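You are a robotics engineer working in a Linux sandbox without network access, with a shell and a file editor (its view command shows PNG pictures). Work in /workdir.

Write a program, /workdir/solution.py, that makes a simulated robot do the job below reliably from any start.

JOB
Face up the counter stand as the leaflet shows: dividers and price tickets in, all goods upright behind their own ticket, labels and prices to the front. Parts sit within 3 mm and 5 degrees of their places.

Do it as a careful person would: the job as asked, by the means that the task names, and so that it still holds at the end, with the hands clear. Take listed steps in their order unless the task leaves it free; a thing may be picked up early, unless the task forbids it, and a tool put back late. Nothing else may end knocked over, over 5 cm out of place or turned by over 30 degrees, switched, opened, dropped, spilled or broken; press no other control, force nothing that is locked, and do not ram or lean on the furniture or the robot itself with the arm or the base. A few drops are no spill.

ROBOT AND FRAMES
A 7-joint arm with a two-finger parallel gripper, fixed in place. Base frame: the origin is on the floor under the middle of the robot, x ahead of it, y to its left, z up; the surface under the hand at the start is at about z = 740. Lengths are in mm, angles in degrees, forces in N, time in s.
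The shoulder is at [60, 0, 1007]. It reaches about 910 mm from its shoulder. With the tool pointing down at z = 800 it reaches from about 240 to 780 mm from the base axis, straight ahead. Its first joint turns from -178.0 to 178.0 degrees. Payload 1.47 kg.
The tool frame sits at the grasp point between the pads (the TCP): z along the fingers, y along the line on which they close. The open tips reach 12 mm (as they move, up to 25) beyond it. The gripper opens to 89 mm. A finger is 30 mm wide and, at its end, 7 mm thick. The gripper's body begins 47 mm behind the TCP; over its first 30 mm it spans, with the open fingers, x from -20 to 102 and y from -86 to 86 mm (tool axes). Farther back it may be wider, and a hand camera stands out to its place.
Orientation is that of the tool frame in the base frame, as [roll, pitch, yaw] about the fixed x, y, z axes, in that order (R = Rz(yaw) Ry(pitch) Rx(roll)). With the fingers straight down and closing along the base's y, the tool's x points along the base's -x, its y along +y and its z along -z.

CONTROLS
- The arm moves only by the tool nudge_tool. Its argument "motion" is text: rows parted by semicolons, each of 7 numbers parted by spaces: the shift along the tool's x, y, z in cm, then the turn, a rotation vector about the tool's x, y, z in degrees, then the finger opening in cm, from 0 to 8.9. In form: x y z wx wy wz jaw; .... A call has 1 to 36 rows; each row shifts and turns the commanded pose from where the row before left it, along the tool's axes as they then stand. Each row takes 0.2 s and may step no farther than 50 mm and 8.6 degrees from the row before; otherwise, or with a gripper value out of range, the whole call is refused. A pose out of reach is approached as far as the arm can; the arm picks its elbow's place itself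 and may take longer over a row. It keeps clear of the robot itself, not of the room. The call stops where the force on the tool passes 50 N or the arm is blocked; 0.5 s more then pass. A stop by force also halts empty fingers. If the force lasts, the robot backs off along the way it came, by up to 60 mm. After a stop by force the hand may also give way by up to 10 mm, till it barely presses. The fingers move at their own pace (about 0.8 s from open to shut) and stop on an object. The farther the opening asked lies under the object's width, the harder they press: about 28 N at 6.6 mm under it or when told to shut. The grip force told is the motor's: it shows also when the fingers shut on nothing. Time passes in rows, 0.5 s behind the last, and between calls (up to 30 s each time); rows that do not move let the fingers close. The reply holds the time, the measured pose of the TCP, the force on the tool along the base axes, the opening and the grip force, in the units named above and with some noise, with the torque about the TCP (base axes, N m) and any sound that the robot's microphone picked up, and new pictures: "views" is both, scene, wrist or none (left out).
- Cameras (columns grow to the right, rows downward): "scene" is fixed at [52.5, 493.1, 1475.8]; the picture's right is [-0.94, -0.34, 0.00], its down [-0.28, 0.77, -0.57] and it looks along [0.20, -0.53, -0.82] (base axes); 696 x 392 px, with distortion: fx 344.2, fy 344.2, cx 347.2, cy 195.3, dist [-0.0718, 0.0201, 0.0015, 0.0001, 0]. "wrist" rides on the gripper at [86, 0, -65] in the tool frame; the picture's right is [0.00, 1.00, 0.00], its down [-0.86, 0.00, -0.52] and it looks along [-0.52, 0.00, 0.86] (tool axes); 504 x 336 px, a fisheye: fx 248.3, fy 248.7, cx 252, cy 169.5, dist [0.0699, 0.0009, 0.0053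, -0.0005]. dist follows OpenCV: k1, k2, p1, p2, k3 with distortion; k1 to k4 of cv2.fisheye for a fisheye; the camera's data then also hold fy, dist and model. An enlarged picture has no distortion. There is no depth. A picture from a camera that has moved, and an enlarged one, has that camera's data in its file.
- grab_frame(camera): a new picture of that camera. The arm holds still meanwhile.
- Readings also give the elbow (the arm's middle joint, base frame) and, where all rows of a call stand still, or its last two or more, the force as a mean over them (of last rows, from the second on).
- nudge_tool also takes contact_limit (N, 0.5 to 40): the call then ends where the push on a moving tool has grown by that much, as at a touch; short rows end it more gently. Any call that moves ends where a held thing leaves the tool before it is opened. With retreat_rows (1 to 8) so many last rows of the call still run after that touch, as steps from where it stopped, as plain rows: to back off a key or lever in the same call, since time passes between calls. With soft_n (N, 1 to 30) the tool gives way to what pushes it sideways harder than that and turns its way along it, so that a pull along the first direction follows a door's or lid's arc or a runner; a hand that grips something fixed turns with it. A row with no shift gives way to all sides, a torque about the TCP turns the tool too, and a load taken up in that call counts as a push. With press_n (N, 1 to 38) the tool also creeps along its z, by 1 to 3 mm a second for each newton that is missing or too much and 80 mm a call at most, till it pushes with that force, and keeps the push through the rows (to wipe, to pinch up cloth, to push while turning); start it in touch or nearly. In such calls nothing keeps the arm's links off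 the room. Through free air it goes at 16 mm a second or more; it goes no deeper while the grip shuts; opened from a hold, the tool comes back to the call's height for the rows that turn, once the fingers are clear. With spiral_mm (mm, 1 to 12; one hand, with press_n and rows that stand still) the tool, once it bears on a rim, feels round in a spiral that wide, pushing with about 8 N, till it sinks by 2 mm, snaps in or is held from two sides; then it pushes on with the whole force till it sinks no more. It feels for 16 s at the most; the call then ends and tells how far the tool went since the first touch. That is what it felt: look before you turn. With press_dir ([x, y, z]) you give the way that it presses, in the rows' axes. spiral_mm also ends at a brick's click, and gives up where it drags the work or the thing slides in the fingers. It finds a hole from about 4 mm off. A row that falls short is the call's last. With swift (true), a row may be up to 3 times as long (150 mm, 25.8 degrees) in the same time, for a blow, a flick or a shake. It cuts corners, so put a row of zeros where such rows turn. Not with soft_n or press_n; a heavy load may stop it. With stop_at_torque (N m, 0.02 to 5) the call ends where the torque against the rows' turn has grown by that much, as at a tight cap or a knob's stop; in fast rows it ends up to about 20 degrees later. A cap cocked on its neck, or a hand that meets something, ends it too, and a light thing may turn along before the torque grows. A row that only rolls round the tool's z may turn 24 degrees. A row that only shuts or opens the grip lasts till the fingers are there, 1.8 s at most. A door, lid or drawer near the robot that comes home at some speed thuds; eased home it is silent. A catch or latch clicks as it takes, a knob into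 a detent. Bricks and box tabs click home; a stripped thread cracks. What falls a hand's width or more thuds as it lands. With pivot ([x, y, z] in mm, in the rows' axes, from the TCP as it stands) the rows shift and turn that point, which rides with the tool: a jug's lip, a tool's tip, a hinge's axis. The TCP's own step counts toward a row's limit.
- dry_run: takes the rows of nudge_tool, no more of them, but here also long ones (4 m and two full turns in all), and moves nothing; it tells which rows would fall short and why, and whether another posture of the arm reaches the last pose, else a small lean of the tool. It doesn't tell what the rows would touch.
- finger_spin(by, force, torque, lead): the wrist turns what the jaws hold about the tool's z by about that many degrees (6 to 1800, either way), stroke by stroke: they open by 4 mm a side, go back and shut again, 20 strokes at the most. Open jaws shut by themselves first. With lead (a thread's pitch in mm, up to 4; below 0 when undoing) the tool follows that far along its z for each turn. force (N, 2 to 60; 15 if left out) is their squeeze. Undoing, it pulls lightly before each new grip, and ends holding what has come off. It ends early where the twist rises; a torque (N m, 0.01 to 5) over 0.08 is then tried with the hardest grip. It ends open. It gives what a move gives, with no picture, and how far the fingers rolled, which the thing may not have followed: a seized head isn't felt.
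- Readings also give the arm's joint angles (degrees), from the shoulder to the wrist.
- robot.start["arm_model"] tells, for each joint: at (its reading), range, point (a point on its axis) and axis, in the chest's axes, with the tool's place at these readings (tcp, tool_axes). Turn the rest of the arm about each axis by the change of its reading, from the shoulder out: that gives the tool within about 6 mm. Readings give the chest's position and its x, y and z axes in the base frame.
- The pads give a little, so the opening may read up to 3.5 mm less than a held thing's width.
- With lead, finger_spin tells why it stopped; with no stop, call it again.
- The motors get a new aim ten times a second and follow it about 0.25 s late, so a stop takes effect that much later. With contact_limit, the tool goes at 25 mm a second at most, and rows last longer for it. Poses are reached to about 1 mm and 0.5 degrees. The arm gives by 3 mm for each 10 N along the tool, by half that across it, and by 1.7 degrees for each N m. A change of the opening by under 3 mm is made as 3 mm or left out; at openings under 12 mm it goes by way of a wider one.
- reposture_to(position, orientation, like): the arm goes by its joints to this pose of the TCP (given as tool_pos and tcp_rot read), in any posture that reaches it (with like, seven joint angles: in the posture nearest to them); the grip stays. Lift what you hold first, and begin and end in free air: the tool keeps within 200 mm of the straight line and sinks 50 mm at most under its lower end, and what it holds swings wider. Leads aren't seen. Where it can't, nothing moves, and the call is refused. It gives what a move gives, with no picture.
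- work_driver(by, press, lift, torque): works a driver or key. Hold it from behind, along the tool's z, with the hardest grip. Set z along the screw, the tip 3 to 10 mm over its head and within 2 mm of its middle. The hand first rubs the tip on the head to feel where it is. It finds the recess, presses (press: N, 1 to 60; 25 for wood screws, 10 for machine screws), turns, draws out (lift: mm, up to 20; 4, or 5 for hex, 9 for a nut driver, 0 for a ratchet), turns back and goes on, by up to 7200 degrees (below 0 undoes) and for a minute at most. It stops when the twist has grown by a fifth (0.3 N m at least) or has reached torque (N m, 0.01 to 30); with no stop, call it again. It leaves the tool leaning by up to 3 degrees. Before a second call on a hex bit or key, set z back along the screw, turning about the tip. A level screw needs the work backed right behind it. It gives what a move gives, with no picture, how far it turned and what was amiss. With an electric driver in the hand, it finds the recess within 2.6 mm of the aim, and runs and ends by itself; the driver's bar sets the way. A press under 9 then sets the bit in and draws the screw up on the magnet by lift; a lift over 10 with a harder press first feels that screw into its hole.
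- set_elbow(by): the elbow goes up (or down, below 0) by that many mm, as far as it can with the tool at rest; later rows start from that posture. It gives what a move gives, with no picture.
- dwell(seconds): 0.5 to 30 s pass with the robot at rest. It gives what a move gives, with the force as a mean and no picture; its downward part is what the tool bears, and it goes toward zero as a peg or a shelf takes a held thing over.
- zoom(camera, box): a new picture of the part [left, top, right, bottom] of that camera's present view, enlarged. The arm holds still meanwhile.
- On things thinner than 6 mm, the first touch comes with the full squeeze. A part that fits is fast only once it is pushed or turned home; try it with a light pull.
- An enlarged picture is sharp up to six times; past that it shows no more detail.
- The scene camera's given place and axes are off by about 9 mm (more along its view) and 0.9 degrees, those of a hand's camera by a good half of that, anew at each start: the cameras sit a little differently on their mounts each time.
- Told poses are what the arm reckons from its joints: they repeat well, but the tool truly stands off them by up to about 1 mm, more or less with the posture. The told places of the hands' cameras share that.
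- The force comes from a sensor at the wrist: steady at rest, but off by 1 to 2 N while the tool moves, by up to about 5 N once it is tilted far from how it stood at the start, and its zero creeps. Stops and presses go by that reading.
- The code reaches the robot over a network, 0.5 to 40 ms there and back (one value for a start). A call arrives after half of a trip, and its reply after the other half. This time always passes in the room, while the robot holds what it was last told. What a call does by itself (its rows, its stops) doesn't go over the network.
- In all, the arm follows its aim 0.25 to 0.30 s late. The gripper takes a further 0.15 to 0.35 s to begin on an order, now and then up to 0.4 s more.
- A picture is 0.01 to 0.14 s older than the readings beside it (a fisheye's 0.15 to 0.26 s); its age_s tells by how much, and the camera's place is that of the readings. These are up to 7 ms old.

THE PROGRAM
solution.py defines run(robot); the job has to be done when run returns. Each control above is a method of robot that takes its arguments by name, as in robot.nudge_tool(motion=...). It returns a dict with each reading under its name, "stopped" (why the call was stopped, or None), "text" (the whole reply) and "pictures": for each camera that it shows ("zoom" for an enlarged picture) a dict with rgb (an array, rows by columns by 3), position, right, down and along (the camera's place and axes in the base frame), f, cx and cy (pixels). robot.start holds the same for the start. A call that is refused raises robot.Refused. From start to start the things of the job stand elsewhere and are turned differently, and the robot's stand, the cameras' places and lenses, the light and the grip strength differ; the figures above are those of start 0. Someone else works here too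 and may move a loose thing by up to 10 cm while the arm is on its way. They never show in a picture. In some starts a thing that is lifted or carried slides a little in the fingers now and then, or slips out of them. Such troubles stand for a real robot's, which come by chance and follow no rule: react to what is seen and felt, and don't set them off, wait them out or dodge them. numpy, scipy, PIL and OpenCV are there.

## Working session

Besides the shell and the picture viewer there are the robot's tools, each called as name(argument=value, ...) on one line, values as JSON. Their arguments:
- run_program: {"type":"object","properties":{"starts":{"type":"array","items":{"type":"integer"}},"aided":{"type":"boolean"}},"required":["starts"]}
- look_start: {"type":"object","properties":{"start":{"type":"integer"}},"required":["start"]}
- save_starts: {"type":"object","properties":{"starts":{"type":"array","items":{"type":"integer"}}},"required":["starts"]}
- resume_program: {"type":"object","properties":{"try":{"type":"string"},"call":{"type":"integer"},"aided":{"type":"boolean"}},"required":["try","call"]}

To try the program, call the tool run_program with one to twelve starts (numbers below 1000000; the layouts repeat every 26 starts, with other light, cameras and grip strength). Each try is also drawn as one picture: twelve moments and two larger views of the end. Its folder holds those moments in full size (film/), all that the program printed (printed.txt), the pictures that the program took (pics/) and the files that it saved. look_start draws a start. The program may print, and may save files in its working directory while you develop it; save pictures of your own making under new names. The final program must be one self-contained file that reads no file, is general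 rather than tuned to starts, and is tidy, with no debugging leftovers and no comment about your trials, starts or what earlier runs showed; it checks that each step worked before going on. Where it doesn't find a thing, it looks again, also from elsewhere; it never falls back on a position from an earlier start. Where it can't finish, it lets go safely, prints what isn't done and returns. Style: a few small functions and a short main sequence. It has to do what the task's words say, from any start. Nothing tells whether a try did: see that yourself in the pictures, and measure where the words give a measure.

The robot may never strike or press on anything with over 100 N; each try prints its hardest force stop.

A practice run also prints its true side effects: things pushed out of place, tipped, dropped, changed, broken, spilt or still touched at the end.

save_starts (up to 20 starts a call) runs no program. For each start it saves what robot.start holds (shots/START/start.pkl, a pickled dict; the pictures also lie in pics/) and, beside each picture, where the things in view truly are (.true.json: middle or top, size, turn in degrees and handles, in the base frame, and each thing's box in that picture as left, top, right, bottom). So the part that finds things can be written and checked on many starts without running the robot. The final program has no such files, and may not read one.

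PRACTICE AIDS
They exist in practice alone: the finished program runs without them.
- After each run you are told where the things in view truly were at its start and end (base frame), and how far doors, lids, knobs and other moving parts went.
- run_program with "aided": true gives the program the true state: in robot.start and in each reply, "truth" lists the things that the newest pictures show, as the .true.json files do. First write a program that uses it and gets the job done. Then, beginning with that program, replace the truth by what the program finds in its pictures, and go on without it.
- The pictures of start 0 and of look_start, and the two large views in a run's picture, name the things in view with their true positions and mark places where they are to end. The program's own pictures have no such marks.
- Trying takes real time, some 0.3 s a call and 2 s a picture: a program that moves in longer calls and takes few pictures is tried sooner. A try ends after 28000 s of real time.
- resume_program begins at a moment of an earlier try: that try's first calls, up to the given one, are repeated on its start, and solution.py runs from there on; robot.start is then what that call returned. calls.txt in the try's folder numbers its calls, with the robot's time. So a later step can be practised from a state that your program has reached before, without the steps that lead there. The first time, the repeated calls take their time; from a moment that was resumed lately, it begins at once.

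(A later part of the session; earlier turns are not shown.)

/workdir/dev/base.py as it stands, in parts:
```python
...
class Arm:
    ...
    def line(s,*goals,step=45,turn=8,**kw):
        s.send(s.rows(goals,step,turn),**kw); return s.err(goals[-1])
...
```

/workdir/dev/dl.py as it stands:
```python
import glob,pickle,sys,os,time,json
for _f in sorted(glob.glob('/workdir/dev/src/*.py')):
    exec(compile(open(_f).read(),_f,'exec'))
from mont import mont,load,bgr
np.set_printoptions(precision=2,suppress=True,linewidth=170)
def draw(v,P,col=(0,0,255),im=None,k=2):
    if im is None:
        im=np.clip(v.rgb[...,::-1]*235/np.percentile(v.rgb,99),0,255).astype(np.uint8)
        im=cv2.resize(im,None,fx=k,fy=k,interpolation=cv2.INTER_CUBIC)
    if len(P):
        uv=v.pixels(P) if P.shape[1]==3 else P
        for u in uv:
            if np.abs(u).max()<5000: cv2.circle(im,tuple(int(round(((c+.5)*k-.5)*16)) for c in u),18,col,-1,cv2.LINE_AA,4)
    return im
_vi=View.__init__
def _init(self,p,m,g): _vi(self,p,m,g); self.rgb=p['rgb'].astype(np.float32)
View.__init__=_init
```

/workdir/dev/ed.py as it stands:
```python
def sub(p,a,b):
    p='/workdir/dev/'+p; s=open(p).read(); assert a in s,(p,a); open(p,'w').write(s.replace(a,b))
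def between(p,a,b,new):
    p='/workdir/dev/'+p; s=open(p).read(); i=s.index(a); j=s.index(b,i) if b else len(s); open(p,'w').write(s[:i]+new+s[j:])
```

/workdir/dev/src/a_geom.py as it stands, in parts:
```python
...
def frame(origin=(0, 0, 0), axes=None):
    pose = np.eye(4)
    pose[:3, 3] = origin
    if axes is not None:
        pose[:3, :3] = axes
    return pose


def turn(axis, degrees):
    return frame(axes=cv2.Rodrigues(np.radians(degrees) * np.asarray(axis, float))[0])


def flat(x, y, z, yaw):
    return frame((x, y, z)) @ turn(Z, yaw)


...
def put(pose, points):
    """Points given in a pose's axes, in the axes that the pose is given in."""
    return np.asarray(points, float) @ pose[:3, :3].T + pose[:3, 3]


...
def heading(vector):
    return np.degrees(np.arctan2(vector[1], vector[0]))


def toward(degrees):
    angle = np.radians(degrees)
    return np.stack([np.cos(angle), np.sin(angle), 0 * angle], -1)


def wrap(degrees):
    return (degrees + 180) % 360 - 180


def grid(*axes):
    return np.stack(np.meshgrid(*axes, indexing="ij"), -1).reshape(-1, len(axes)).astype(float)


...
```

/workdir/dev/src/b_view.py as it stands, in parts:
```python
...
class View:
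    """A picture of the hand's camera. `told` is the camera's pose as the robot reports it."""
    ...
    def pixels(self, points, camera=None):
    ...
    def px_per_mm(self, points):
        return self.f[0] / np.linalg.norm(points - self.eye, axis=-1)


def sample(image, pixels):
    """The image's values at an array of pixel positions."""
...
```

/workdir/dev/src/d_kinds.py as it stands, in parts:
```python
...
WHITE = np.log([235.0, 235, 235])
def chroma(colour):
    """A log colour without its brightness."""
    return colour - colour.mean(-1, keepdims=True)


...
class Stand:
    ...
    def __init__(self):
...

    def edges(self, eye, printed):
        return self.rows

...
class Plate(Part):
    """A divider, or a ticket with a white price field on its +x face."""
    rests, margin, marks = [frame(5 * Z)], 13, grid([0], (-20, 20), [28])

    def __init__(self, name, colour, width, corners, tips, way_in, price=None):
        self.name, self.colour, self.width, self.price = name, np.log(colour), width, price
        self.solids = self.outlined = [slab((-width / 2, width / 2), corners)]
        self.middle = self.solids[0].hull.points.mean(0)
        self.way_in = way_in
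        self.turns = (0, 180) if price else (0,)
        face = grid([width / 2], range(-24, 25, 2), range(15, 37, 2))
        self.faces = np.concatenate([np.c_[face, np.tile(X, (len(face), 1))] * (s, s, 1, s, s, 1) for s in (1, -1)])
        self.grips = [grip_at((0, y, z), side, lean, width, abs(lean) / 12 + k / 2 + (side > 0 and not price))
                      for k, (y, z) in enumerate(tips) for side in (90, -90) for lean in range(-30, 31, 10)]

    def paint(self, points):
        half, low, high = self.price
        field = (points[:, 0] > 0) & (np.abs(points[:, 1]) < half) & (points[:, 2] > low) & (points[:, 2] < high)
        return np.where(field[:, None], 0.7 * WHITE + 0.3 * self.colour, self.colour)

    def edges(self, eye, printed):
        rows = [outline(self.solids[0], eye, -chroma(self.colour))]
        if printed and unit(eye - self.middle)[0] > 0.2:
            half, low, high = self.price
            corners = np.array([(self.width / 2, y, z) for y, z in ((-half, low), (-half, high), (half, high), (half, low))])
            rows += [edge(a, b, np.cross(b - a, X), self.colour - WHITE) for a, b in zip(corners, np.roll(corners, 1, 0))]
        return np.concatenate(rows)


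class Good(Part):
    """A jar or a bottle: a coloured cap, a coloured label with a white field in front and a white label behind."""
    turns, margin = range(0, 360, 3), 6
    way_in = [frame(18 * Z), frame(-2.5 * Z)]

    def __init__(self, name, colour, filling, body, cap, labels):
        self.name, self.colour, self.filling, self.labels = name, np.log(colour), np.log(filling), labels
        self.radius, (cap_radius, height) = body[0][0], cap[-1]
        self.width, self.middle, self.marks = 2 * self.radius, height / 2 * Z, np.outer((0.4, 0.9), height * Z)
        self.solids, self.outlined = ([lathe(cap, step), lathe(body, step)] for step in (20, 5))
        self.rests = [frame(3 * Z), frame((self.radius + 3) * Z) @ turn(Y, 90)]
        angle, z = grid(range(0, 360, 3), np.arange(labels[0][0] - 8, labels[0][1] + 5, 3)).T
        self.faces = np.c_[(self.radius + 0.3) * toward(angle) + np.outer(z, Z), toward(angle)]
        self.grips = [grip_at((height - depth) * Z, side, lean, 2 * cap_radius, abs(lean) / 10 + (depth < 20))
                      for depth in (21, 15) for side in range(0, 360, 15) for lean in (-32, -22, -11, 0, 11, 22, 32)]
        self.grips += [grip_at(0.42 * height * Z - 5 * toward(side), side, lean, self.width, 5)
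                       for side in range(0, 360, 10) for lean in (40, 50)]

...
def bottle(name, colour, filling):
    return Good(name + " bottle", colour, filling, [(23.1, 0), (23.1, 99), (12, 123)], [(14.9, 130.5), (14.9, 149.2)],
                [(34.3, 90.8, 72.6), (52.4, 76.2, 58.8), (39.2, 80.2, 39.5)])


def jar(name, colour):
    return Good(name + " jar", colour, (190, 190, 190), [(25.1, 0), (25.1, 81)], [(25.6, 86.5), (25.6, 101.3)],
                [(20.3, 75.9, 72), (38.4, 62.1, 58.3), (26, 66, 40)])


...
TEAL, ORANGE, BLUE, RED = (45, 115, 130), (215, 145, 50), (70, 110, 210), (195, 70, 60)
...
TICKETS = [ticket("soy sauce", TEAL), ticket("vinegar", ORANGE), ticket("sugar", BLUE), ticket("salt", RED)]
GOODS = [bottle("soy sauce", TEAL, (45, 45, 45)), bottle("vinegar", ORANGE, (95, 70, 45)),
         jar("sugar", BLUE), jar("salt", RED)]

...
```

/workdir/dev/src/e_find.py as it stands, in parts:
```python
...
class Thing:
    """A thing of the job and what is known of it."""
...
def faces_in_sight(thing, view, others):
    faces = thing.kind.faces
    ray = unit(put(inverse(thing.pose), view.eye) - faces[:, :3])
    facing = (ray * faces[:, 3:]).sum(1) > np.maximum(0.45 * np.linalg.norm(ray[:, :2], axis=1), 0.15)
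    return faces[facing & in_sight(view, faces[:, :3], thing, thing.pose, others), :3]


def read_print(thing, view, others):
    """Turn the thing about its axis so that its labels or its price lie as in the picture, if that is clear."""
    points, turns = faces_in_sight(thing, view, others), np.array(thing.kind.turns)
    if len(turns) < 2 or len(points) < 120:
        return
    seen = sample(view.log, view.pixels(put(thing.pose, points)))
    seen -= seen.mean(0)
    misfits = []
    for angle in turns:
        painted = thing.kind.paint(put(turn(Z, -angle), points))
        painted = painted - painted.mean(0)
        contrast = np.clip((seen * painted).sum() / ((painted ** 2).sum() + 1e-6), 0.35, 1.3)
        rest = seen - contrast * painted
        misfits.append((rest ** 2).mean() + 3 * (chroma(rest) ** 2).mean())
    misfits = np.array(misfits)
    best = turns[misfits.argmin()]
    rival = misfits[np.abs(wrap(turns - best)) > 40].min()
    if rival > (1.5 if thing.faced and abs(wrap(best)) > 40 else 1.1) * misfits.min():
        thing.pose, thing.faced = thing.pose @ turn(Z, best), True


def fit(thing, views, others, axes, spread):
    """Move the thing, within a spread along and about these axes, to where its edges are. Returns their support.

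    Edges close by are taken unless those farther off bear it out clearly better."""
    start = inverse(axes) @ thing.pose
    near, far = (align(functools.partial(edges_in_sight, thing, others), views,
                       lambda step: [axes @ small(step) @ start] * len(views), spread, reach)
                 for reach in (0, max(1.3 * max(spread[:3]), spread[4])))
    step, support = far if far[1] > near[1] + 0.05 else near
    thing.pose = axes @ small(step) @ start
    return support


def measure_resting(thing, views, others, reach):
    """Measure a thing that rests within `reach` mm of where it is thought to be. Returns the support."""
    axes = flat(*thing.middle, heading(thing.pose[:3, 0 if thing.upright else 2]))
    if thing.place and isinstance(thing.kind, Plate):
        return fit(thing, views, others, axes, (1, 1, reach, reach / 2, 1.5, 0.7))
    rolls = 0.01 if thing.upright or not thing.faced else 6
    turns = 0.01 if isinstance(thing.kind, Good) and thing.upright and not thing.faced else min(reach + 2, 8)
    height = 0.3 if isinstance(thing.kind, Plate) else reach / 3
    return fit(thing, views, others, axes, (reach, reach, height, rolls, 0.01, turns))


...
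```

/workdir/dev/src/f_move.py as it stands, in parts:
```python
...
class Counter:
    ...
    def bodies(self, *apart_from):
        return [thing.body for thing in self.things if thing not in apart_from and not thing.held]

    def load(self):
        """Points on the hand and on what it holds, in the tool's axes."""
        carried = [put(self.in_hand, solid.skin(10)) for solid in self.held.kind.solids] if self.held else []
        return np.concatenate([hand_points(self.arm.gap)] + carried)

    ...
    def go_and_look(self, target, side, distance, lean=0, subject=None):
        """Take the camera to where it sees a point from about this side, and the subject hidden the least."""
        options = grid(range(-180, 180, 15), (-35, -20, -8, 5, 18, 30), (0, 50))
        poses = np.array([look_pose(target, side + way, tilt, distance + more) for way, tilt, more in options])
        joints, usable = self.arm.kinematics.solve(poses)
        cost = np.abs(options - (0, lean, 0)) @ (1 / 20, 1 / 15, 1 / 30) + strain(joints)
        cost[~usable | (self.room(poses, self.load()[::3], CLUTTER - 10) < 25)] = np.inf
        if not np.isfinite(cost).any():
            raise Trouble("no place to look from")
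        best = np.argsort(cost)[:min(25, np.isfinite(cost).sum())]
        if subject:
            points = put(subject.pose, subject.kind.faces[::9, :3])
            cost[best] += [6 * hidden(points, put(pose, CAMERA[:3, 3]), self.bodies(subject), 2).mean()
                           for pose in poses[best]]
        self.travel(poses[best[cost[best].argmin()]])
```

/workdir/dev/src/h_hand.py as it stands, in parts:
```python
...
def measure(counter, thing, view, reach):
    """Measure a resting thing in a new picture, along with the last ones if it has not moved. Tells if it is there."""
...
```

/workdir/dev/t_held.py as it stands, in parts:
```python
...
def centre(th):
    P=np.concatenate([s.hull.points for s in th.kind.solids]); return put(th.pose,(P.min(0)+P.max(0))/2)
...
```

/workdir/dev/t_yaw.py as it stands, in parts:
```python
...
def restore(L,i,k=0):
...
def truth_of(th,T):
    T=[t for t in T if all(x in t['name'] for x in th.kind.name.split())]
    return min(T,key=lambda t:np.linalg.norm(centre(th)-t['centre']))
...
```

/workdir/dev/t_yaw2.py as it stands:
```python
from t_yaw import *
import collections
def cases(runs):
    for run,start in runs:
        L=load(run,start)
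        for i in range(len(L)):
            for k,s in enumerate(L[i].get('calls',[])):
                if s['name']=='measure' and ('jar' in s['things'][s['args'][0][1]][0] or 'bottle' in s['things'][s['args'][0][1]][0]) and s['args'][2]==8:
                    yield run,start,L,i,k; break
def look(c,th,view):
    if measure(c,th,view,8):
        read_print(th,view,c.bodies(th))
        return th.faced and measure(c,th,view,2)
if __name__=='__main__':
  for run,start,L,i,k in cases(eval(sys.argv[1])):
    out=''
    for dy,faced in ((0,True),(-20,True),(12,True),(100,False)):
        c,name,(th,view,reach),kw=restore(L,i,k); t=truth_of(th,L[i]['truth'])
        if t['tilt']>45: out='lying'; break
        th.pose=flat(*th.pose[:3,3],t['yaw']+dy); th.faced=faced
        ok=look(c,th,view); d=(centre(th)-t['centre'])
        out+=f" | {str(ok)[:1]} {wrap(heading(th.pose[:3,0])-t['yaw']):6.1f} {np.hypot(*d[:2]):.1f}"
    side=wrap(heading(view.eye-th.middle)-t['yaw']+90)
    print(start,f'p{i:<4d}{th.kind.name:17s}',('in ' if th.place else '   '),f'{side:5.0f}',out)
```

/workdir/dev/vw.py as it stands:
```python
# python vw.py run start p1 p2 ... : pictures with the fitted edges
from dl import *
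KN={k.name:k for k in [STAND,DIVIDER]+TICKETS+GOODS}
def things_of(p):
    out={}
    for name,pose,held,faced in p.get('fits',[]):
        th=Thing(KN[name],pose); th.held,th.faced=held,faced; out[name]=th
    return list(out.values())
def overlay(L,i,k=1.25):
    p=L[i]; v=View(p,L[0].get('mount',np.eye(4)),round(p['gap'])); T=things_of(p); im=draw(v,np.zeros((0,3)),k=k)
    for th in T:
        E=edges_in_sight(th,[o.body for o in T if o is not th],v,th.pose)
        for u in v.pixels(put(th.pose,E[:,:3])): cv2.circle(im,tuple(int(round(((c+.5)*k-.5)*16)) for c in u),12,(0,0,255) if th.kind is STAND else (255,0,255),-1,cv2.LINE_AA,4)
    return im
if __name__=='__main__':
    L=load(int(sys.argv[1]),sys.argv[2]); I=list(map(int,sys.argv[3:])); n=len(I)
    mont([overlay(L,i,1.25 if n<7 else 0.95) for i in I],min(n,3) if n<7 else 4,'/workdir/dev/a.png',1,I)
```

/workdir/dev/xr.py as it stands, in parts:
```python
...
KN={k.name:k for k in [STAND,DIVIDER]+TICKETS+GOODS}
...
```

```bash
cd /workdir/dev; cat > t_yaw3.py <<'EOF'
from t_yaw2 import *
def collect():
    D=[]
    for run,start in ((24,27),(24,30),(24,31)):
        L=load(run,start)
        for i in range(len(L)):
            for k,s in enumerate(L[i].get('calls',[])):
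                if s['name']=='measure' and any(w in s['things'][s['args'][0][1]][0] for w in('jar','bottle')):
                    c,name,(th,view,reach),kw=restore(L,i,k); t=truth_of(th,L[i]['truth'])
                    if t['tilt']>45: break
                    th.faced=False
                    if not measure(c,th,view,8): print('no',start,i); break
                    th.pose=flat(*th.pose[:3,3],t['yaw'])
                    D.append((start,i,reach,th.kind.name,th.pose,bool(th.place),L[i],L[0]['mount'],[(o.kind.name,o.pose) for o in c.things if o is not th])); break
    pickle.dump(D,open('/tmp/yaw.pkl','wb'))
collect()
EOF
python t_yaw3.py; cat > t_yaw4.py <<'EOF'
from t_yaw2 import *
D=pickle.load(open('/tmp/yaw.pkl','rb'))
def paint(self,points):
    angle,z=wrap(heading(points.T)+90),points[:,2]
    col=np.tile(self.filling,(len(points),1))
    (l0,l1,lh),(f0,f1,fh),(b0,b1,bh)=self.labels
    mix=lambda w:np.log(w*235+(1-w)*np.exp(self.colour))
    for low,high,half,mid,colour in [(l0,l1,lh,0,self.colour),(f0,f1,fh,0,WHITE),(f0+3.8,f1-3.7,43,0,0.65*WHITE+0.35*self.colour),(f1+4.1,f1+9.4,33,0,0.4*WHITE+0.6*self.colour),
            (f0-8.5,f0-2.2,30 if 'salt' in self.name else 42 if 'sugar' in self.name else 51,0,0.45*WHITE+0.55*self.colour),(f0-15.6,f0-11.4,18,0,0.25*WHITE+0.75*self.colour),
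            (b0,b1,bh,180,WHITE),(b0+3,0.6*b0+0.4*b1,28,180,WHITE-0.6),(b1-9,b1-4,28,180,WHITE-0.4)]:
        col[(np.abs(wrap(angle-mid))<half)&(z>low)&(z<high)]=colour
    return col
def score(th,view,others,keep,cw,fill):
    k=th.kind; angle,z=grid(range(0,360,3),np.arange(k.labels[0][0]-6.5,k.labels[0][1]+4,1.5)).T
    k.faces=np.c_[(k.radius+0.3)*toward(angle)+np.outer(z,Z),toward(angle)]
    if 'bottle' in k.name: k.filling=np.log(fill)*np.ones(3)
    P=faces_in_sight(th,view,others)
    if len(P)<200: return None
    W=put(th.pose,P); seen=sample(cv2.GaussianBlur(view.log,(0,0),0.7*view.px_per_mm(th.middle)),view.pixels(W))
    g=np.unique(P[:,:2].round(1),axis=0,return_inverse=True)[1].ravel(); n=np.bincount(g)
    def prep(c):
        m=np.stack([np.bincount(g,c[:,j])/n for j in range(3)],1)[g]
        c=c-(1-keep)*m-keep*c.mean(0); return c+cw*chroma(c)
    s=prep(seen); out=[]
    for a in range(0,360,3):
        p=prep(paint(k,put(turn(Z,-a),P))); out.append((s*p).sum()/np.sqrt((s*s).sum()*((p*p).sum()+1e-3*len(p))))
    return np.array(out)
T=np.arange(0,360,3)
for start,i,reach,name,pose,placed,p,M,O in D:
    th=Thing(KN[name],pose); view=View(p,M,round(p['gap'])); others=[(q,KN[n].solids) for n,q in O]; out=''
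    for keep,cw,fill in eval(sys.argv[1]):
        s=score(th,view,others,keep,cw,fill)
        if s is None: out='few'; break
        b=T[s.argmax()]; out+=f' |{wrap(b):5d} {s.max():.2f} {s.max()-s[np.abs(wrap(T-b))>40].max():.2f}'
    print(start,f'p{i:<4d}{name[:7]:8s}',reach,('in' if placed else '  '),f'{wrap(heading(view.eye-th.middle)-heading(pose[:3,0])+90):5.0f}',out)
EOF
python t_yaw4.py "[(0,1,90),(0.3,1,90),(1,1,90),(0,3,90),(0.3,3,90)]"
```

```text
30 p76  sugar j  8      -38  |    0 0.72 0.19 |    0 0.72 0.21 |    0 0.72 0.30 |    0 0.78 0.21 |    0 0.78 0.23
30 p77  sugar j  5       62  |    0 0.69 0.29 |    0 0.70 0.32 |    0 0.77 0.48 |    0 0.72 0.30 |    0 0.74 0.34
30 p83  sugar j  8 in     1  |    3 0.69 0.19 |    3 0.69 0.21 |    3 0.66 0.28 |    3 0.74 0.18 |    3 0.73 0.19
30 p84  salt ja  8     -127  |    0 0.25 0.02 |    0 0.25 0.03 |   -3 0.27 0.01 |   -3 0.24 0.03 |   -3 0.25 0.05
30 p85  salt ja  8       24  |    0 0.69 0.15 |    0 0.68 0.16 |    0 0.64 0.18 |    0 0.71 0.13 |    0 0.71 0.14
30 p86  salt ja  5      137  |    0 0.29 0.09 |    0 0.28 0.06 | -162 0.35 0.12 | -162 0.22 0.03 | -162 0.25 0.06
30 p92  salt ja  8 in   -16  |    0 0.74 0.18 |    0 0.73 0.19 |    0 0.67 0.14 |    0 0.76 0.17 |    0 0.75 0.18
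30 p93  vinegar  8      -52  |    3 0.48 0.03 |    3 0.50 0.04 |    3 0.60 0.13 |    3 0.41 0.08 |    3 0.43 0.12
30 p94  vinegar  5      -42  |  153 0.43 0.01 |    3 0.43 0.00 |    3 0.50 0.08 |    3 0.33 0.02 |    3 0.34 0.04
30 p100 vinegar  8 in     1  |    3 0.64 0.14 |    3 0.64 0.13 |    3 0.61 0.10 |    3 0.65 0.15 |    3 0.65 0.15
30 p101 soy sau  8       -0  |    0 0.71 0.18 |    0 0.71 0.18 |    0 0.69 0.20 |    0 0.68 0.19 |    0 0.68 0.20
30 p102 soy sau  5       91  |    0 0.55 0.09 |    3 0.55 0.08 |    3 0.54 0.04 |    0 0.51 0.16 |    0 0.52 0.16
30 p108 soy sau  8 in   -18  |    3 0.55 0.05 |    3 0.54 0.04 |  -51 0.49 0.03 |    3 0.54 0.02 |    3 0.53 0.01
30 p109 soy sau  5 in   -94  |  132 0.15 0.01 |    3 0.17 0.01 |    0 0.33 0.09 |  132 0.12 0.02 |    0 0.13 0.01
30 p115 soy sau  8 in   -15  |    0 0.63 0.09 |    0 0.62 0.08 |  -33 0.54 0.05 |    0 0.60 0.06 |    0 0.59 0.05
30 p116 soy sau  5 in   -92  |  108 0.25 0.03 |  105 0.24 0.04 |    0 0.34 0.14 |  108 0.21 0.03 |  105 0.20 0.03
30 p122 soy sau  8 in   -12  |    0 0.63 0.10 |    0 0.62 0.09 |   -9 0.56 0.04 |    3 0.60 0.06 |    0 0.59 0.06
30 p123 soy sau  5 in   -92  |  108 0.27 0.04 |  108 0.25 0.04 |    0 0.34 0.14 |  108 0.22 0.03 |  108 0.21 0.04
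30 p129 soy sau  8 in   -12  |    0 0.63 0.10 |    0 0.62 0.09 |   -9 0.55 0.04 |    3 0.60 0.06 |    0 0.59 0.06
30 p130 soy sau  5 in    92  |  -24 0.19 0.10 |  -27 0.20 0.11 |    0 0.30 0.07 |  -30 0.13 0.05 |  -30 0.14 0.08
30 p136 soy sau  8 in     1  |    3 0.61 0.11 |    3 0.61 0.11 |    3 0.56 0.07 |    3 0.57 0.07 |    3 0.57 0.07
30 p137 sugar j  8      169  |    0 0.36 0.21 |    0 0.37 0.21 |    0 0.38 0.16 |    0 0.35 0.21 |    0 0.35 0.20
30 p138 sugar j  8      -40  |    0 0.81 0.22 |    0 0.81 0.24 |    0 0.81 0.38 |    0 0.85 0.23 |    0 0.85 0.26
30 p139 sugar j  5     -162  |    0 0.36 0.17 |    0 0.35 0.17 |    0 0.29 0.14 |    0 0.35 0.17 |    0 0.34 0.17
30 p145 sugar j  8 in     3  |    3 0.64 0.17 |    3 0.64 0.17 |    3 0.62 0.18 |    3 0.68 0.17 |    3 0.68 0.17
30 p146 sugar j  5 in   -14  |    3 0.57 0.05 |    3 0.57 0.06 |    3 0.56 0.10 |    3 0.56 0.04 |    3 0.56 0.05
30 p152 sugar j  8 in     0  |    3 0.65 0.16 |    3 0.64 0.17 |    3 0.62 0.22 |    3 0.69 0.16 |    3 0.68 0.17
30 p153 salt ja  8      108 few
30 p154 salt ja  8     -102  |    0 0.66 0.32 |   -3 0.68 0.36 |   -3 0.74 0.50 |    0 0.72 0.38 |    0 0.73 0.41
30 p155 salt ja  5      -43  |    0 0.80 0.21 |    0 0.80 0.23 |    0 0.77 0.32 |    0 0.82 0.22 |    0 0.81 0.23
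31 p70  sugar j  8      -48  |    0 0.67 0.21 |    0 0.67 0.22 |    0 0.66 0.29 |    0 0.75 0.24 |    0 0.75 0.26
31 p71  sugar j  5      -75  |    0 0.69 0.28 |    0 0.68 0.29 |    0 0.65 0.35 |    0 0.76 0.32 |    0 0.76 0.34
31 p77  sugar j  8 in   -15  |    0 0.64 0.13 |    0 0.63 0.14 |    0 0.63 0.19 |    0 0.70 0.14 |    0 0.70 0.15
31 p78  salt ja  8     -151  |    0 0.35 0.15 |    0 0.35 0.16 |    0 0.36 0.12 |    0 0.31 0.13 |    0 0.31 0.14
31 p79  salt ja  5      135  |    0 0.29 0.11 |    0 0.29 0.10 |    0 0.25 0.05 |    0 0.18 0.06 |    0 0.18 0.05
31 p85  salt ja  8 in   -17  |    0 0.72 0.18 |    0 0.72 0.19 |    0 0.67 0.17 |    0 0.75 0.17 |    0 0.75 0.17
31 p86  vinegar  8      -61  |  162 0.60 0.14 |  162 0.58 0.15 |    3 0.57 0.03 |  162 0.42 0.10 |  162 0.40 0.10
31 p87  vinegar  5      -60  |  153 0.42 0.02 |    3 0.43 0.01 |    3 0.61 0.17 |    3 0.32 0.02 |    3 0.36 0.07
31 p93  vinegar  8 in    -1  |    3 0.57 0.09 |    3 0.56 0.09 |    3 0.54 0.05 |    3 0.58 0.11 |    3 0.57 0.11
31 p94  soy sau  8       -7  |    0 0.66 0.13 |    0 0.66 0.13 |    0 0.63 0.10 |    0 0.61 0.14 |    0 0.61 0.15
31 p95  soy sau  5      -30  |    0 0.62 0.05 |    0 0.62 0.04 |    0 0.60 0.01 |    0 0.55 0.10 |    0 0.55 0.09
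31 p101 soy sau  8 in     8  |   -3 0.54 0.06 |   -3 0.54 0.06 |   -3 0.50 0.01 |   -3 0.51 0.08 |   -3 0.51 0.09
31 p102 soy sau  5 in   -93  |    0 0.18 0.02 |    0 0.22 0.05 |    3 0.39 0.11 |    3 0.15 0.02 |    3 0.20 0.08
31 p108 soy sau  8 in     2  |    3 0.55 0.09 |    3 0.54 0.08 |    3 0.51 0.01 |   12 0.50 0.04 |    3 0.49 0.06
31 p109 sugar j  8      159  |    0 0.28 0.12 |    0 0.28 0.13 |    0 0.32 0.11 |    0 0.27 0.12 |    0 0.27 0.12
31 p110 sugar j  8      -50  |    0 0.80 0.26 |    0 0.80 0.28 |    0 0.79 0.41 |    0 0.83 0.28 |    0 0.83 0.30
31 p111 sugar j  5      163  |    0 0.28 0.11 |    0 0.28 0.12 |    0 0.32 0.10 |    0 0.27 0.11 |    0 0.27 0.12
31 p117 sugar j  8 in   -18  |    0 0.63 0.14 |    0 0.63 0.15 |    0 0.63 0.20 |    0 0.68 0.15 |    0 0.68 0.16
31 p118 sugar j  5 in   165 few
31 p124 sugar j  8 in   -18  |    0 0.62 0.14 |    0 0.62 0.15 |    0 0.63 0.19 |    0 0.67 0.14 |    0 0.67 0.15
31 p125 sugar j  5 in   165 few
31 p131 sugar j  8 in   -17  |    0 0.64 0.14 |    0 0.64 0.15 |    0 0.64 0.20 |    0 0.69 0.15 |    0 0.69 0.15
31 p132 salt ja  8       87 few
31 p133 salt ja  8     -110  |   -3 0.51 0.28 |   -3 0.54 0.33 |   -3 0.65 0.42 |   -3 0.58 0.37 |   -3 0.60 0.41
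31 p134 salt ja  5      -47  |    0 0.80 0.23 |    0 0.79 0.24 |    0 0.74 0.32 |    0 0.81 0.23 |    0 0.81 0.24
```

```bash
cd /workdir/dev; python - <<'EOF'
s=open('t_yaw4.py').read()
s=s.replace("if 'bottle' in k.name: k.filling=np.log(fill)*np.ones(3)","if 'bottle' in k.name: k.filling=np.log((45,45,45) if 'soy' in k.name else (95,70,45))+fill")
s=s.replace("c=c-(1-keep)*m-keep*c.mean(0); return c+cw*chroma(c)","return np.c_[(c-(1-keep)*m-keep*c.mean(0)).mean(1)*1.7,cw*chroma(c-c.mean(0))]")
s=s.replace("for start,i,reach,name,pose,placed,p,M,O in D:\n","for start,i,reach,name,pose,placed,p,M,O in D:\n    if reach==5 and 'jar' in name or (start,i) in ((30,122),(30,129),(31,124),(31,131),(30,152),(30,123),(31,110),(31,85),(30,138)): continue\n")
open('t_yaw4.py','w').write(s)
EOF
python t_yaw4.py "[(0,1,0.4),(0,2,0.4),(0.3,2,0.4),(0.3,2,0),(0.3,3,0.4),(0.5,1.5,0.8)]"
```

```text
30 p76  sugar j  8      -38  |    0 0.68 0.23 |    0 0.74 0.30 |    0 0.74 0.30 |    0 0.74 0.30 |    0 0.78 0.33 |    0 0.71 0.27
30 p83  sugar j  8 in     1  |    3 0.67 0.26 |    3 0.68 0.26 |    3 0.68 0.26 |    3 0.68 0.26 |    3 0.70 0.26 |    3 0.67 0.26
30 p84  salt ja  8     -127  |    0 0.25 0.02 |   -3 0.24 0.02 |   -3 0.25 0.03 |   -3 0.25 0.03 |   -3 0.28 0.06 |    0 0.24 0.03
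30 p85  salt ja  8       24  |    0 0.68 0.18 |    0 0.69 0.18 |    0 0.68 0.18 |    0 0.68 0.18 |    0 0.69 0.18 |    0 0.67 0.19
30 p92  salt ja  8 in   -16  |    0 0.73 0.22 |    0 0.72 0.22 |    0 0.72 0.22 |    0 0.72 0.22 |    0 0.72 0.22 |    0 0.70 0.21
30 p93  vinegar  8      -52  |    3 0.62 0.12 |    3 0.55 0.16 |    3 0.55 0.15 |    3 0.60 0.18 |    3 0.52 0.18 |    3 0.45 0.08
30 p94  vinegar  5      -42  |    3 0.58 0.08 |    3 0.48 0.07 |    3 0.48 0.07 |    3 0.53 0.11 |    3 0.43 0.09 |    3 0.39 0.02
30 p100 vinegar  8 in     1  |    3 0.64 0.13 |    3 0.60 0.14 |    3 0.60 0.14 |    3 0.62 0.11 |    3 0.59 0.14 |    3 0.52 0.16
30 p101 soy sau  8       -0  |    0 0.83 0.18 |    0 0.78 0.23 |    0 0.77 0.23 |    0 0.82 0.20 |    0 0.73 0.26 |    0 0.68 0.17
30 p102 soy sau  5       91  |    0 0.64 0.16 |    3 0.60 0.21 |    3 0.60 0.19 |    0 0.63 0.22 |    3 0.59 0.26 |    3 0.53 0.07
30 p108 soy sau  8 in   -18  |    3 0.57 0.06 |    6 0.52 0.04 |    6 0.52 0.03 |    6 0.51 0.02 |    9 0.50 0.02 |    3 0.51 0.04
30 p109 soy sau  5 in   -94  |    3 0.22 0.06 |    0 0.27 0.13 |    0 0.28 0.13 |    0 0.27 0.12 |    0 0.31 0.19 |    0 0.26 0.08
30 p115 soy sau  8 in   -15  |    0 0.65 0.09 |    0 0.59 0.06 |    0 0.58 0.05 |    0 0.57 0.04 |  -12 0.56 0.08 |    0 0.58 0.07
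30 p116 soy sau  5 in   -92  |  105 0.28 0.03 |    0 0.28 0.02 |    0 0.28 0.04 |    0 0.28 0.02 |    0 0.32 0.10 |    0 0.27 0.06
30 p130 soy sau  5 in    92  |  -24 0.22 0.14 |    0 0.23 0.07 |    0 0.23 0.06 |  -30 0.20 0.14 |    0 0.28 0.14 |    0 0.25 0.07
30 p136 soy sau  8 in     1  |    3 0.65 0.12 |    3 0.61 0.11 |    3 0.60 0.11 |    3 0.59 0.08 |    3 0.57 0.09 |    3 0.61 0.13
30 p137 sugar j  8      169  |    0 0.37 0.17 |    0 0.36 0.21 |    0 0.36 0.21 |    0 0.36 0.21 |    0 0.36 0.20 |    0 0.37 0.20
30 p145 sugar j  8 in     3  |    3 0.63 0.20 |    3 0.63 0.19 |    3 0.63 0.19 |    3 0.63 0.19 |    3 0.65 0.19 |    3 0.62 0.19
30 p153 salt ja  8      108 few
30 p154 salt ja  8     -102  |    0 0.68 0.35 |    0 0.76 0.47 |    0 0.75 0.46 |    0 0.75 0.46 |    0 0.79 0.52 |   -3 0.71 0.43
31 p70  sugar j  8      -48  |    0 0.64 0.23 |    0 0.71 0.31 |    0 0.70 0.31 |    0 0.70 0.31 |    0 0.74 0.35 |    0 0.66 0.27
31 p77  sugar j  8 in   -15  |    0 0.60 0.15 |    0 0.63 0.17 |    0 0.63 0.17 |    0 0.63 0.17 |    0 0.67 0.19 |    0 0.61 0.17
31 p78  salt ja  8     -151  |    0 0.36 0.15 |    0 0.35 0.15 |    0 0.35 0.15 |    0 0.35 0.15 |    0 0.32 0.14 |    0 0.36 0.17
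31 p86  vinegar  8      -61  |    3 0.63 0.00 |    3 0.59 0.07 |    3 0.59 0.06 |    3 0.64 0.12 |    3 0.58 0.09 |  165 0.55 0.13
31 p87  vinegar  5      -60  |    3 0.56 0.15 |    3 0.52 0.25 |    3 0.53 0.25 |    3 0.57 0.26 |    3 0.51 0.19 |    3 0.42 0.15
31 p93  vinegar  8 in    -1  |    3 0.57 0.08 |    3 0.53 0.09 |    3 0.53 0.09 |    3 0.55 0.06 |    3 0.51 0.09 |    3 0.45 0.11
31 p94  soy sau  8       -7  |    0 0.79 0.15 |    0 0.72 0.18 |    0 0.72 0.19 |    0 0.76 0.18 |    0 0.67 0.20 |    0 0.63 0.10
31 p95  soy sau  5      -30  |    0 0.72 0.10 |    0 0.65 0.10 |    0 0.64 0.09 |    0 0.66 0.10 |    0 0.60 0.11 |    0 0.61 0.03
31 p101 soy sau  8 in     8  |   -3 0.59 0.06 |   -3 0.55 0.06 |   -3 0.54 0.06 |   -3 0.54 0.05 |   -3 0.52 0.08 |   -3 0.53 0.04
31 p102 soy sau  5 in   -93  |    0 0.27 0.10 |    3 0.33 0.18 |    3 0.34 0.17 |    3 0.33 0.14 |    3 0.38 0.23 |    3 0.32 0.14
31 p108 soy sau  8 in     2  |    3 0.60 0.09 |    3 0.55 0.11 |    3 0.55 0.10 |    3 0.54 0.07 |    3 0.51 0.10 |    3 0.54 0.06
31 p109 sugar j  8      159  |    0 0.28 0.07 |    0 0.28 0.13 |    0 0.28 0.12 |    0 0.28 0.12 |    0 0.27 0.12 |    0 0.29 0.12
31 p117 sugar j  8 in   -18  |    0 0.62 0.16 |    0 0.63 0.18 |    0 0.63 0.19 |    0 0.63 0.19 |    0 0.66 0.20 |    0 0.62 0.18
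31 p132 salt ja  8       87 few
31 p133 salt ja  8     -110  |   -3 0.53 0.29 |   -3 0.63 0.43 |   -3 0.63 0.44 |   -3 0.63 0.44 |   -3 0.69 0.47 |   -3 0.61 0.41
```

```bash
cd /workdir/dev; python - <<'EOF'
from ed import *
between('src/e_find.py','def read_print(','def fit(','''def read_print(thing, view, others):
    """Turn the thing about its axis so that its labels or its price lie as in the picture, if that is clear."""
    points, turns = faces_in_sight(thing, view, others), np.array(thing.kind.turns)
    if len(turns) < 2 or len(points) < 120:
        return
    columns = np.unique(points[:, :2].round(1), axis=0, return_inverse=True)[1].ravel()

    def contrasts(colours):
        """Shade and gloss change round a thing, so brightness counts only within each upright line."""
        light = colours.mean(1)
        light -= (np.bincount(columns, light) / np.bincount(columns))[columns]
        values = np.r_[light, 0.85 * chroma(colours - colours.mean(0)).ravel()]
        return values / np.sqrt(values @ values + 0.05 ** 2 * len(light))

    blurred = cv2.GaussianBlur(view.log, (0, 0), 0.7 * view.px_per_mm(thing.middle))
    seen = contrasts(sample(blurred, view.pixels(put(thing.pose, points))))
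    scores = np.array([seen @ contrasts(thing.kind.paint(put(turn(Z, -angle), points))) for angle in turns])
    best = turns[scores.argmax()]
    if scores.max() > max(thing.kind.legible, scores[np.abs(wrap(turns - best)) > 75].max() + 0.08):
        thing.pose, thing.faced = thing.pose @ turn(Z, best), True


''')
between('src/d_kinds.py','''    def paint(self, points):
        angle, z = wrap''','''    def edges(self, eye, printed):
        body =''','''    def paint(self, points):
        angle, z = wrap(heading(points.T) + 90), points[:, 2]
        label, field, back = self.labels
        low, high = field[:2]
        writing = [(label, 0), (field, 1), ((low + 3.8, high - 3.7, 43), 0.65), ((high + 4.1, high + 9.4, 33), 0.4),
                   ((low - 8.5, low - 2.2, self.name_span), 0.45), ((low - 15.6, low - 11.4, 18), 0.25)]
        patches = [(0, patch, white * WHITE + (1 - white) * self.colour) for patch, white in writing]
        patches += [(180, back, WHITE), (180, (back[0] + 3, back[0] + 16, 28), WHITE - 0.6),
                    (180, (back[1] - 9, back[1] - 4, 28), WHITE - 0.4)]
        colours = np.tile(self.filling, (len(points), 1))
        for middle, (bottom, top, half), colour in patches:
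            colours[(np.abs(wrap(angle - middle)) < half) & (z > bottom) & (z < top)] = colour
        return colours

''')
sub('src/d_kinds.py','''    turns, margin = range(0, 360, 3), 6''','''    turns, margin, legible = range(0, 360, 3), 6, 0.25''')
sub('src/d_kinds.py','''    rests, margin, marks = [frame(5 * Z)], 13, grid([0], (-20, 20), [28])''','''    rests, margin, legible, marks = [frame(5 * Z)], 13, 0.4, grid([0], (-20, 20), [28])''')
sub('src/d_kinds.py','''    def __init__(self, name, colour, filling, body, cap, labels):
        self.name, self.colour, self.filling, self.labels = name, np.log(colour), np.log(filling), labels
''','''    def __init__(self, name, colour, filling, body, cap, labels, name_span):
        """Labels are given as bottom, top and half of the angle that they span."""
        self.name, self.colour, self.filling = name, np.log(colour), np.log(filling)
        self.labels, self.name_span = labels, name_span
''')
sub('src/d_kinds.py','np.arange(labels[0][0] - 8, labels[0][1] + 5, 3)','np.arange(labels[0][0] - 6.5, labels[0][1] + 4, 1.5)')
sub('src/d_kinds.py','(52.4, 76.2, 58.8), (39.2, 80.2, 39.5)])','(52.4, 76.2, 58.8), (39.2, 80.2, 39.5)], 51)')
sub('src/d_kinds.py','def jar(name, colour):','def jar(name, colour, name_span):')
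sub('src/d_kinds.py','(38.4, 62.1, 58.3), (26, 66, 40)])','(38.4, 62.1, 58.3), (26, 66, 40)], name_span)')
sub('src/d_kinds.py','''TEAL, (45, 45, 45)), bottle("vinegar", ORANGE, (95, 70, 45)),
         jar("sugar", BLUE), jar("salt", RED)]''','''TEAL, (55, 55, 55)), bottle("vinegar", ORANGE, (115, 85, 55)),
         jar("sugar", BLUE, 42), jar("salt", RED, 30)]''')
sub('src/d_kinds.py','range(-24, 25, 2), range(15, 37, 2))','range(-24, 25, 2), np.arange(17, 37, 1.5))')
sub('src/e_find.py','height = 0.3 if isinstance(thing.kind, Plate) else reach / 3','height = 0.3 if thing.place or isinstance(thing.kind, Plate) else reach / 3')
sub('src/f_move.py','thing.kind.faces[::9, :3]' if False else 'subject.kind.faces[::9, :3]','subject.kind.faces[::17, :3]')
EOF
cat > t_yaw5.py <<'EOF'
from t_yaw2 import *
import re
src=open('/workdir/dev/src/e_find.py').read(); src=src[src.index('def read_print'):src.index('def fit(')]
src=src.replace("    if scores.max() >","    DBG[:]=[scores.max(),scores[np.abs(wrap(turns - best)) > 75].max()]\n    if scores.max() >"); DBG=[0,0]; exec(src)
for run,start in eval(sys.argv[1]):
    L=load(run,start)
    for i in range(len(L)):
        for k,s in enumerate(L[i].get('calls',[])):
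            if s['name']=='measure' and s['args'][2]==8 and 'divider' not in s['things'][s['args'][0][1]][0]:
                c,name,(th,view,reach),kw=restore(L,i,k); t=truth_of(th,L[i]['truth']); th.faced=False; DBG[:]=0,0
                y=t['yaw']-90*('ticket' in th.kind.name)
                if not measure(c,th,view,8): print(start,i,th.kind.name,'not measured'); break
                read_print(th,view,c.bodies(th)); e0=wrap(heading(th.pose[:3,0])-y); ok=th.faced and measure(c,th,view,2)
                e=wrap(heading(th.pose[:3,0])-y); st=truth_of(c.stand,L[i]['truth']); d=(centre(th)-t['centre'])-(centre(c.stand)-st['centre'])*bool(th.place)
                side=wrap(heading(view.eye-th.middle)-t['yaw']+90)
                if len(sys.argv)>2 or not ok or abs(e)>2 or np.hypot(*d[:2])>1.5 or DBG[0]-DBG[1]<0.15: print(start,f'p{i:<4d}{th.kind.name:17s}',('in' if th.place else '  '),f'{side:5.0f} {DBG[0]:.2f} {DBG[1]:.2f}',ok,f'{e0:.0f} {e:.1f}',d)
                break
EOF
python t_yaw5.py "[(24,27),(24,30),(24,31)]"
```

```text
30 51 vinegar ticket not measured
30 p52  vinegar ticket         170 0.00 -0.30 False -1 -0.5 [-1.4 -0.7  0. ]
30 p84  salt jar              -127 0.22 0.14 False 166 166.0 [-0.6  0.1 -0. ]
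30 p93  vinegar bottle         -52 0.59 0.44 True 3 0.5 [-0.7 -0.6  0.3]
30 p115 soy sauce bottle  in   -15 0.59 0.46 True -1 0.2 [-0.3  0.6 -0.7]
30 p122 soy sauce bottle  in   -12 0.59 0.46 True -1 0.5 [-0.2  0.8 -0.7]
30 p129 soy sauce bottle  in   -12 0.60 0.45 True -1 0.6 [-0.1 -0.1 -0.7]
30 p153 salt jar               108 0.00 0.00 False -40 -40.0 [-0.9 -0.4 -0.4]
31 p85  salt jar          in   -17 0.69 0.45 True -1 -0.3 [-1.1 -1.3 -0.6]
31 p86  vinegar bottle         -61 0.60 0.53 False 120 120.0 [0.8 2.  0.9]
31 p101 soy sauce bottle  in     8 0.63 0.50 True -3 -2.5 [ 0.   0.2 -0.7]
31 p109 sugar jar              159 0.25 0.17 True -0 -0.4 [ 0.7  0.3 -0.8]
31 p132 salt jar                87 0.00 0.00 False -85 -85.0 [ 0.1  0.4 -0.8]
```

```bash
cd /workdir/dev; grep -n " p3[7-9] \| p4[0-4] " ../runs/024_start27/log.txt | cut -c1-170 | head -24; python vw.py 24 27 39 40 41 42 43
```

```text
44:   218 #141  p37     measure divider True 0.78  err [ 0.6  0.5 -0.8] yaw 0.0 tilt 0.9/0
45:   218 #141  p37   SITS divider 3 True [ 1.  -0.7 -1.5 -0.5 -0.6  0.5]
46:   222 #145  p38     measure soy sauce ticket True 0.73  err [0.4 1.1 0. ] yaw -0.5 tilt 0.0/0
47:   222 #145  p38     measure soy sauce ticket True 0.85 faced err [0.3 1.  0. ] yaw -0.4 tilt 0.0/0
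48:   222 #145  p38   PLAN soy sauce ticket direct lean 0 side 90
49:   228 #150  p39     measure soy sauce ticket True 1.00 0.79 faced err [0.3 1.  0. ] yaw -0.4 tilt 0.0/0
50:   232 #152  p39     lower 0.0 off [-0.5 -0.3 -0.2] [ 0.1 -0.1  0. ] F [0.3 0.  0.1] 
51:   234 #154  p40     held True 0.96 gap 2.9 slid [ 0.   0.1  0.2  0.1 -0.2  0.1] err [0.1 0.5 0. ] yaw -0.5 tilt 0.3/0
52:   236 #155  p40   STOP nudge_tool stopped in row 6: the held thing left the tool; the commanded pose is now the measured one
53:   237 #156  p40   !! take the soy sauce ticket is not where it was 0.96
54:   254 #167  p43   SEARCHED soy sauce ticket []
```

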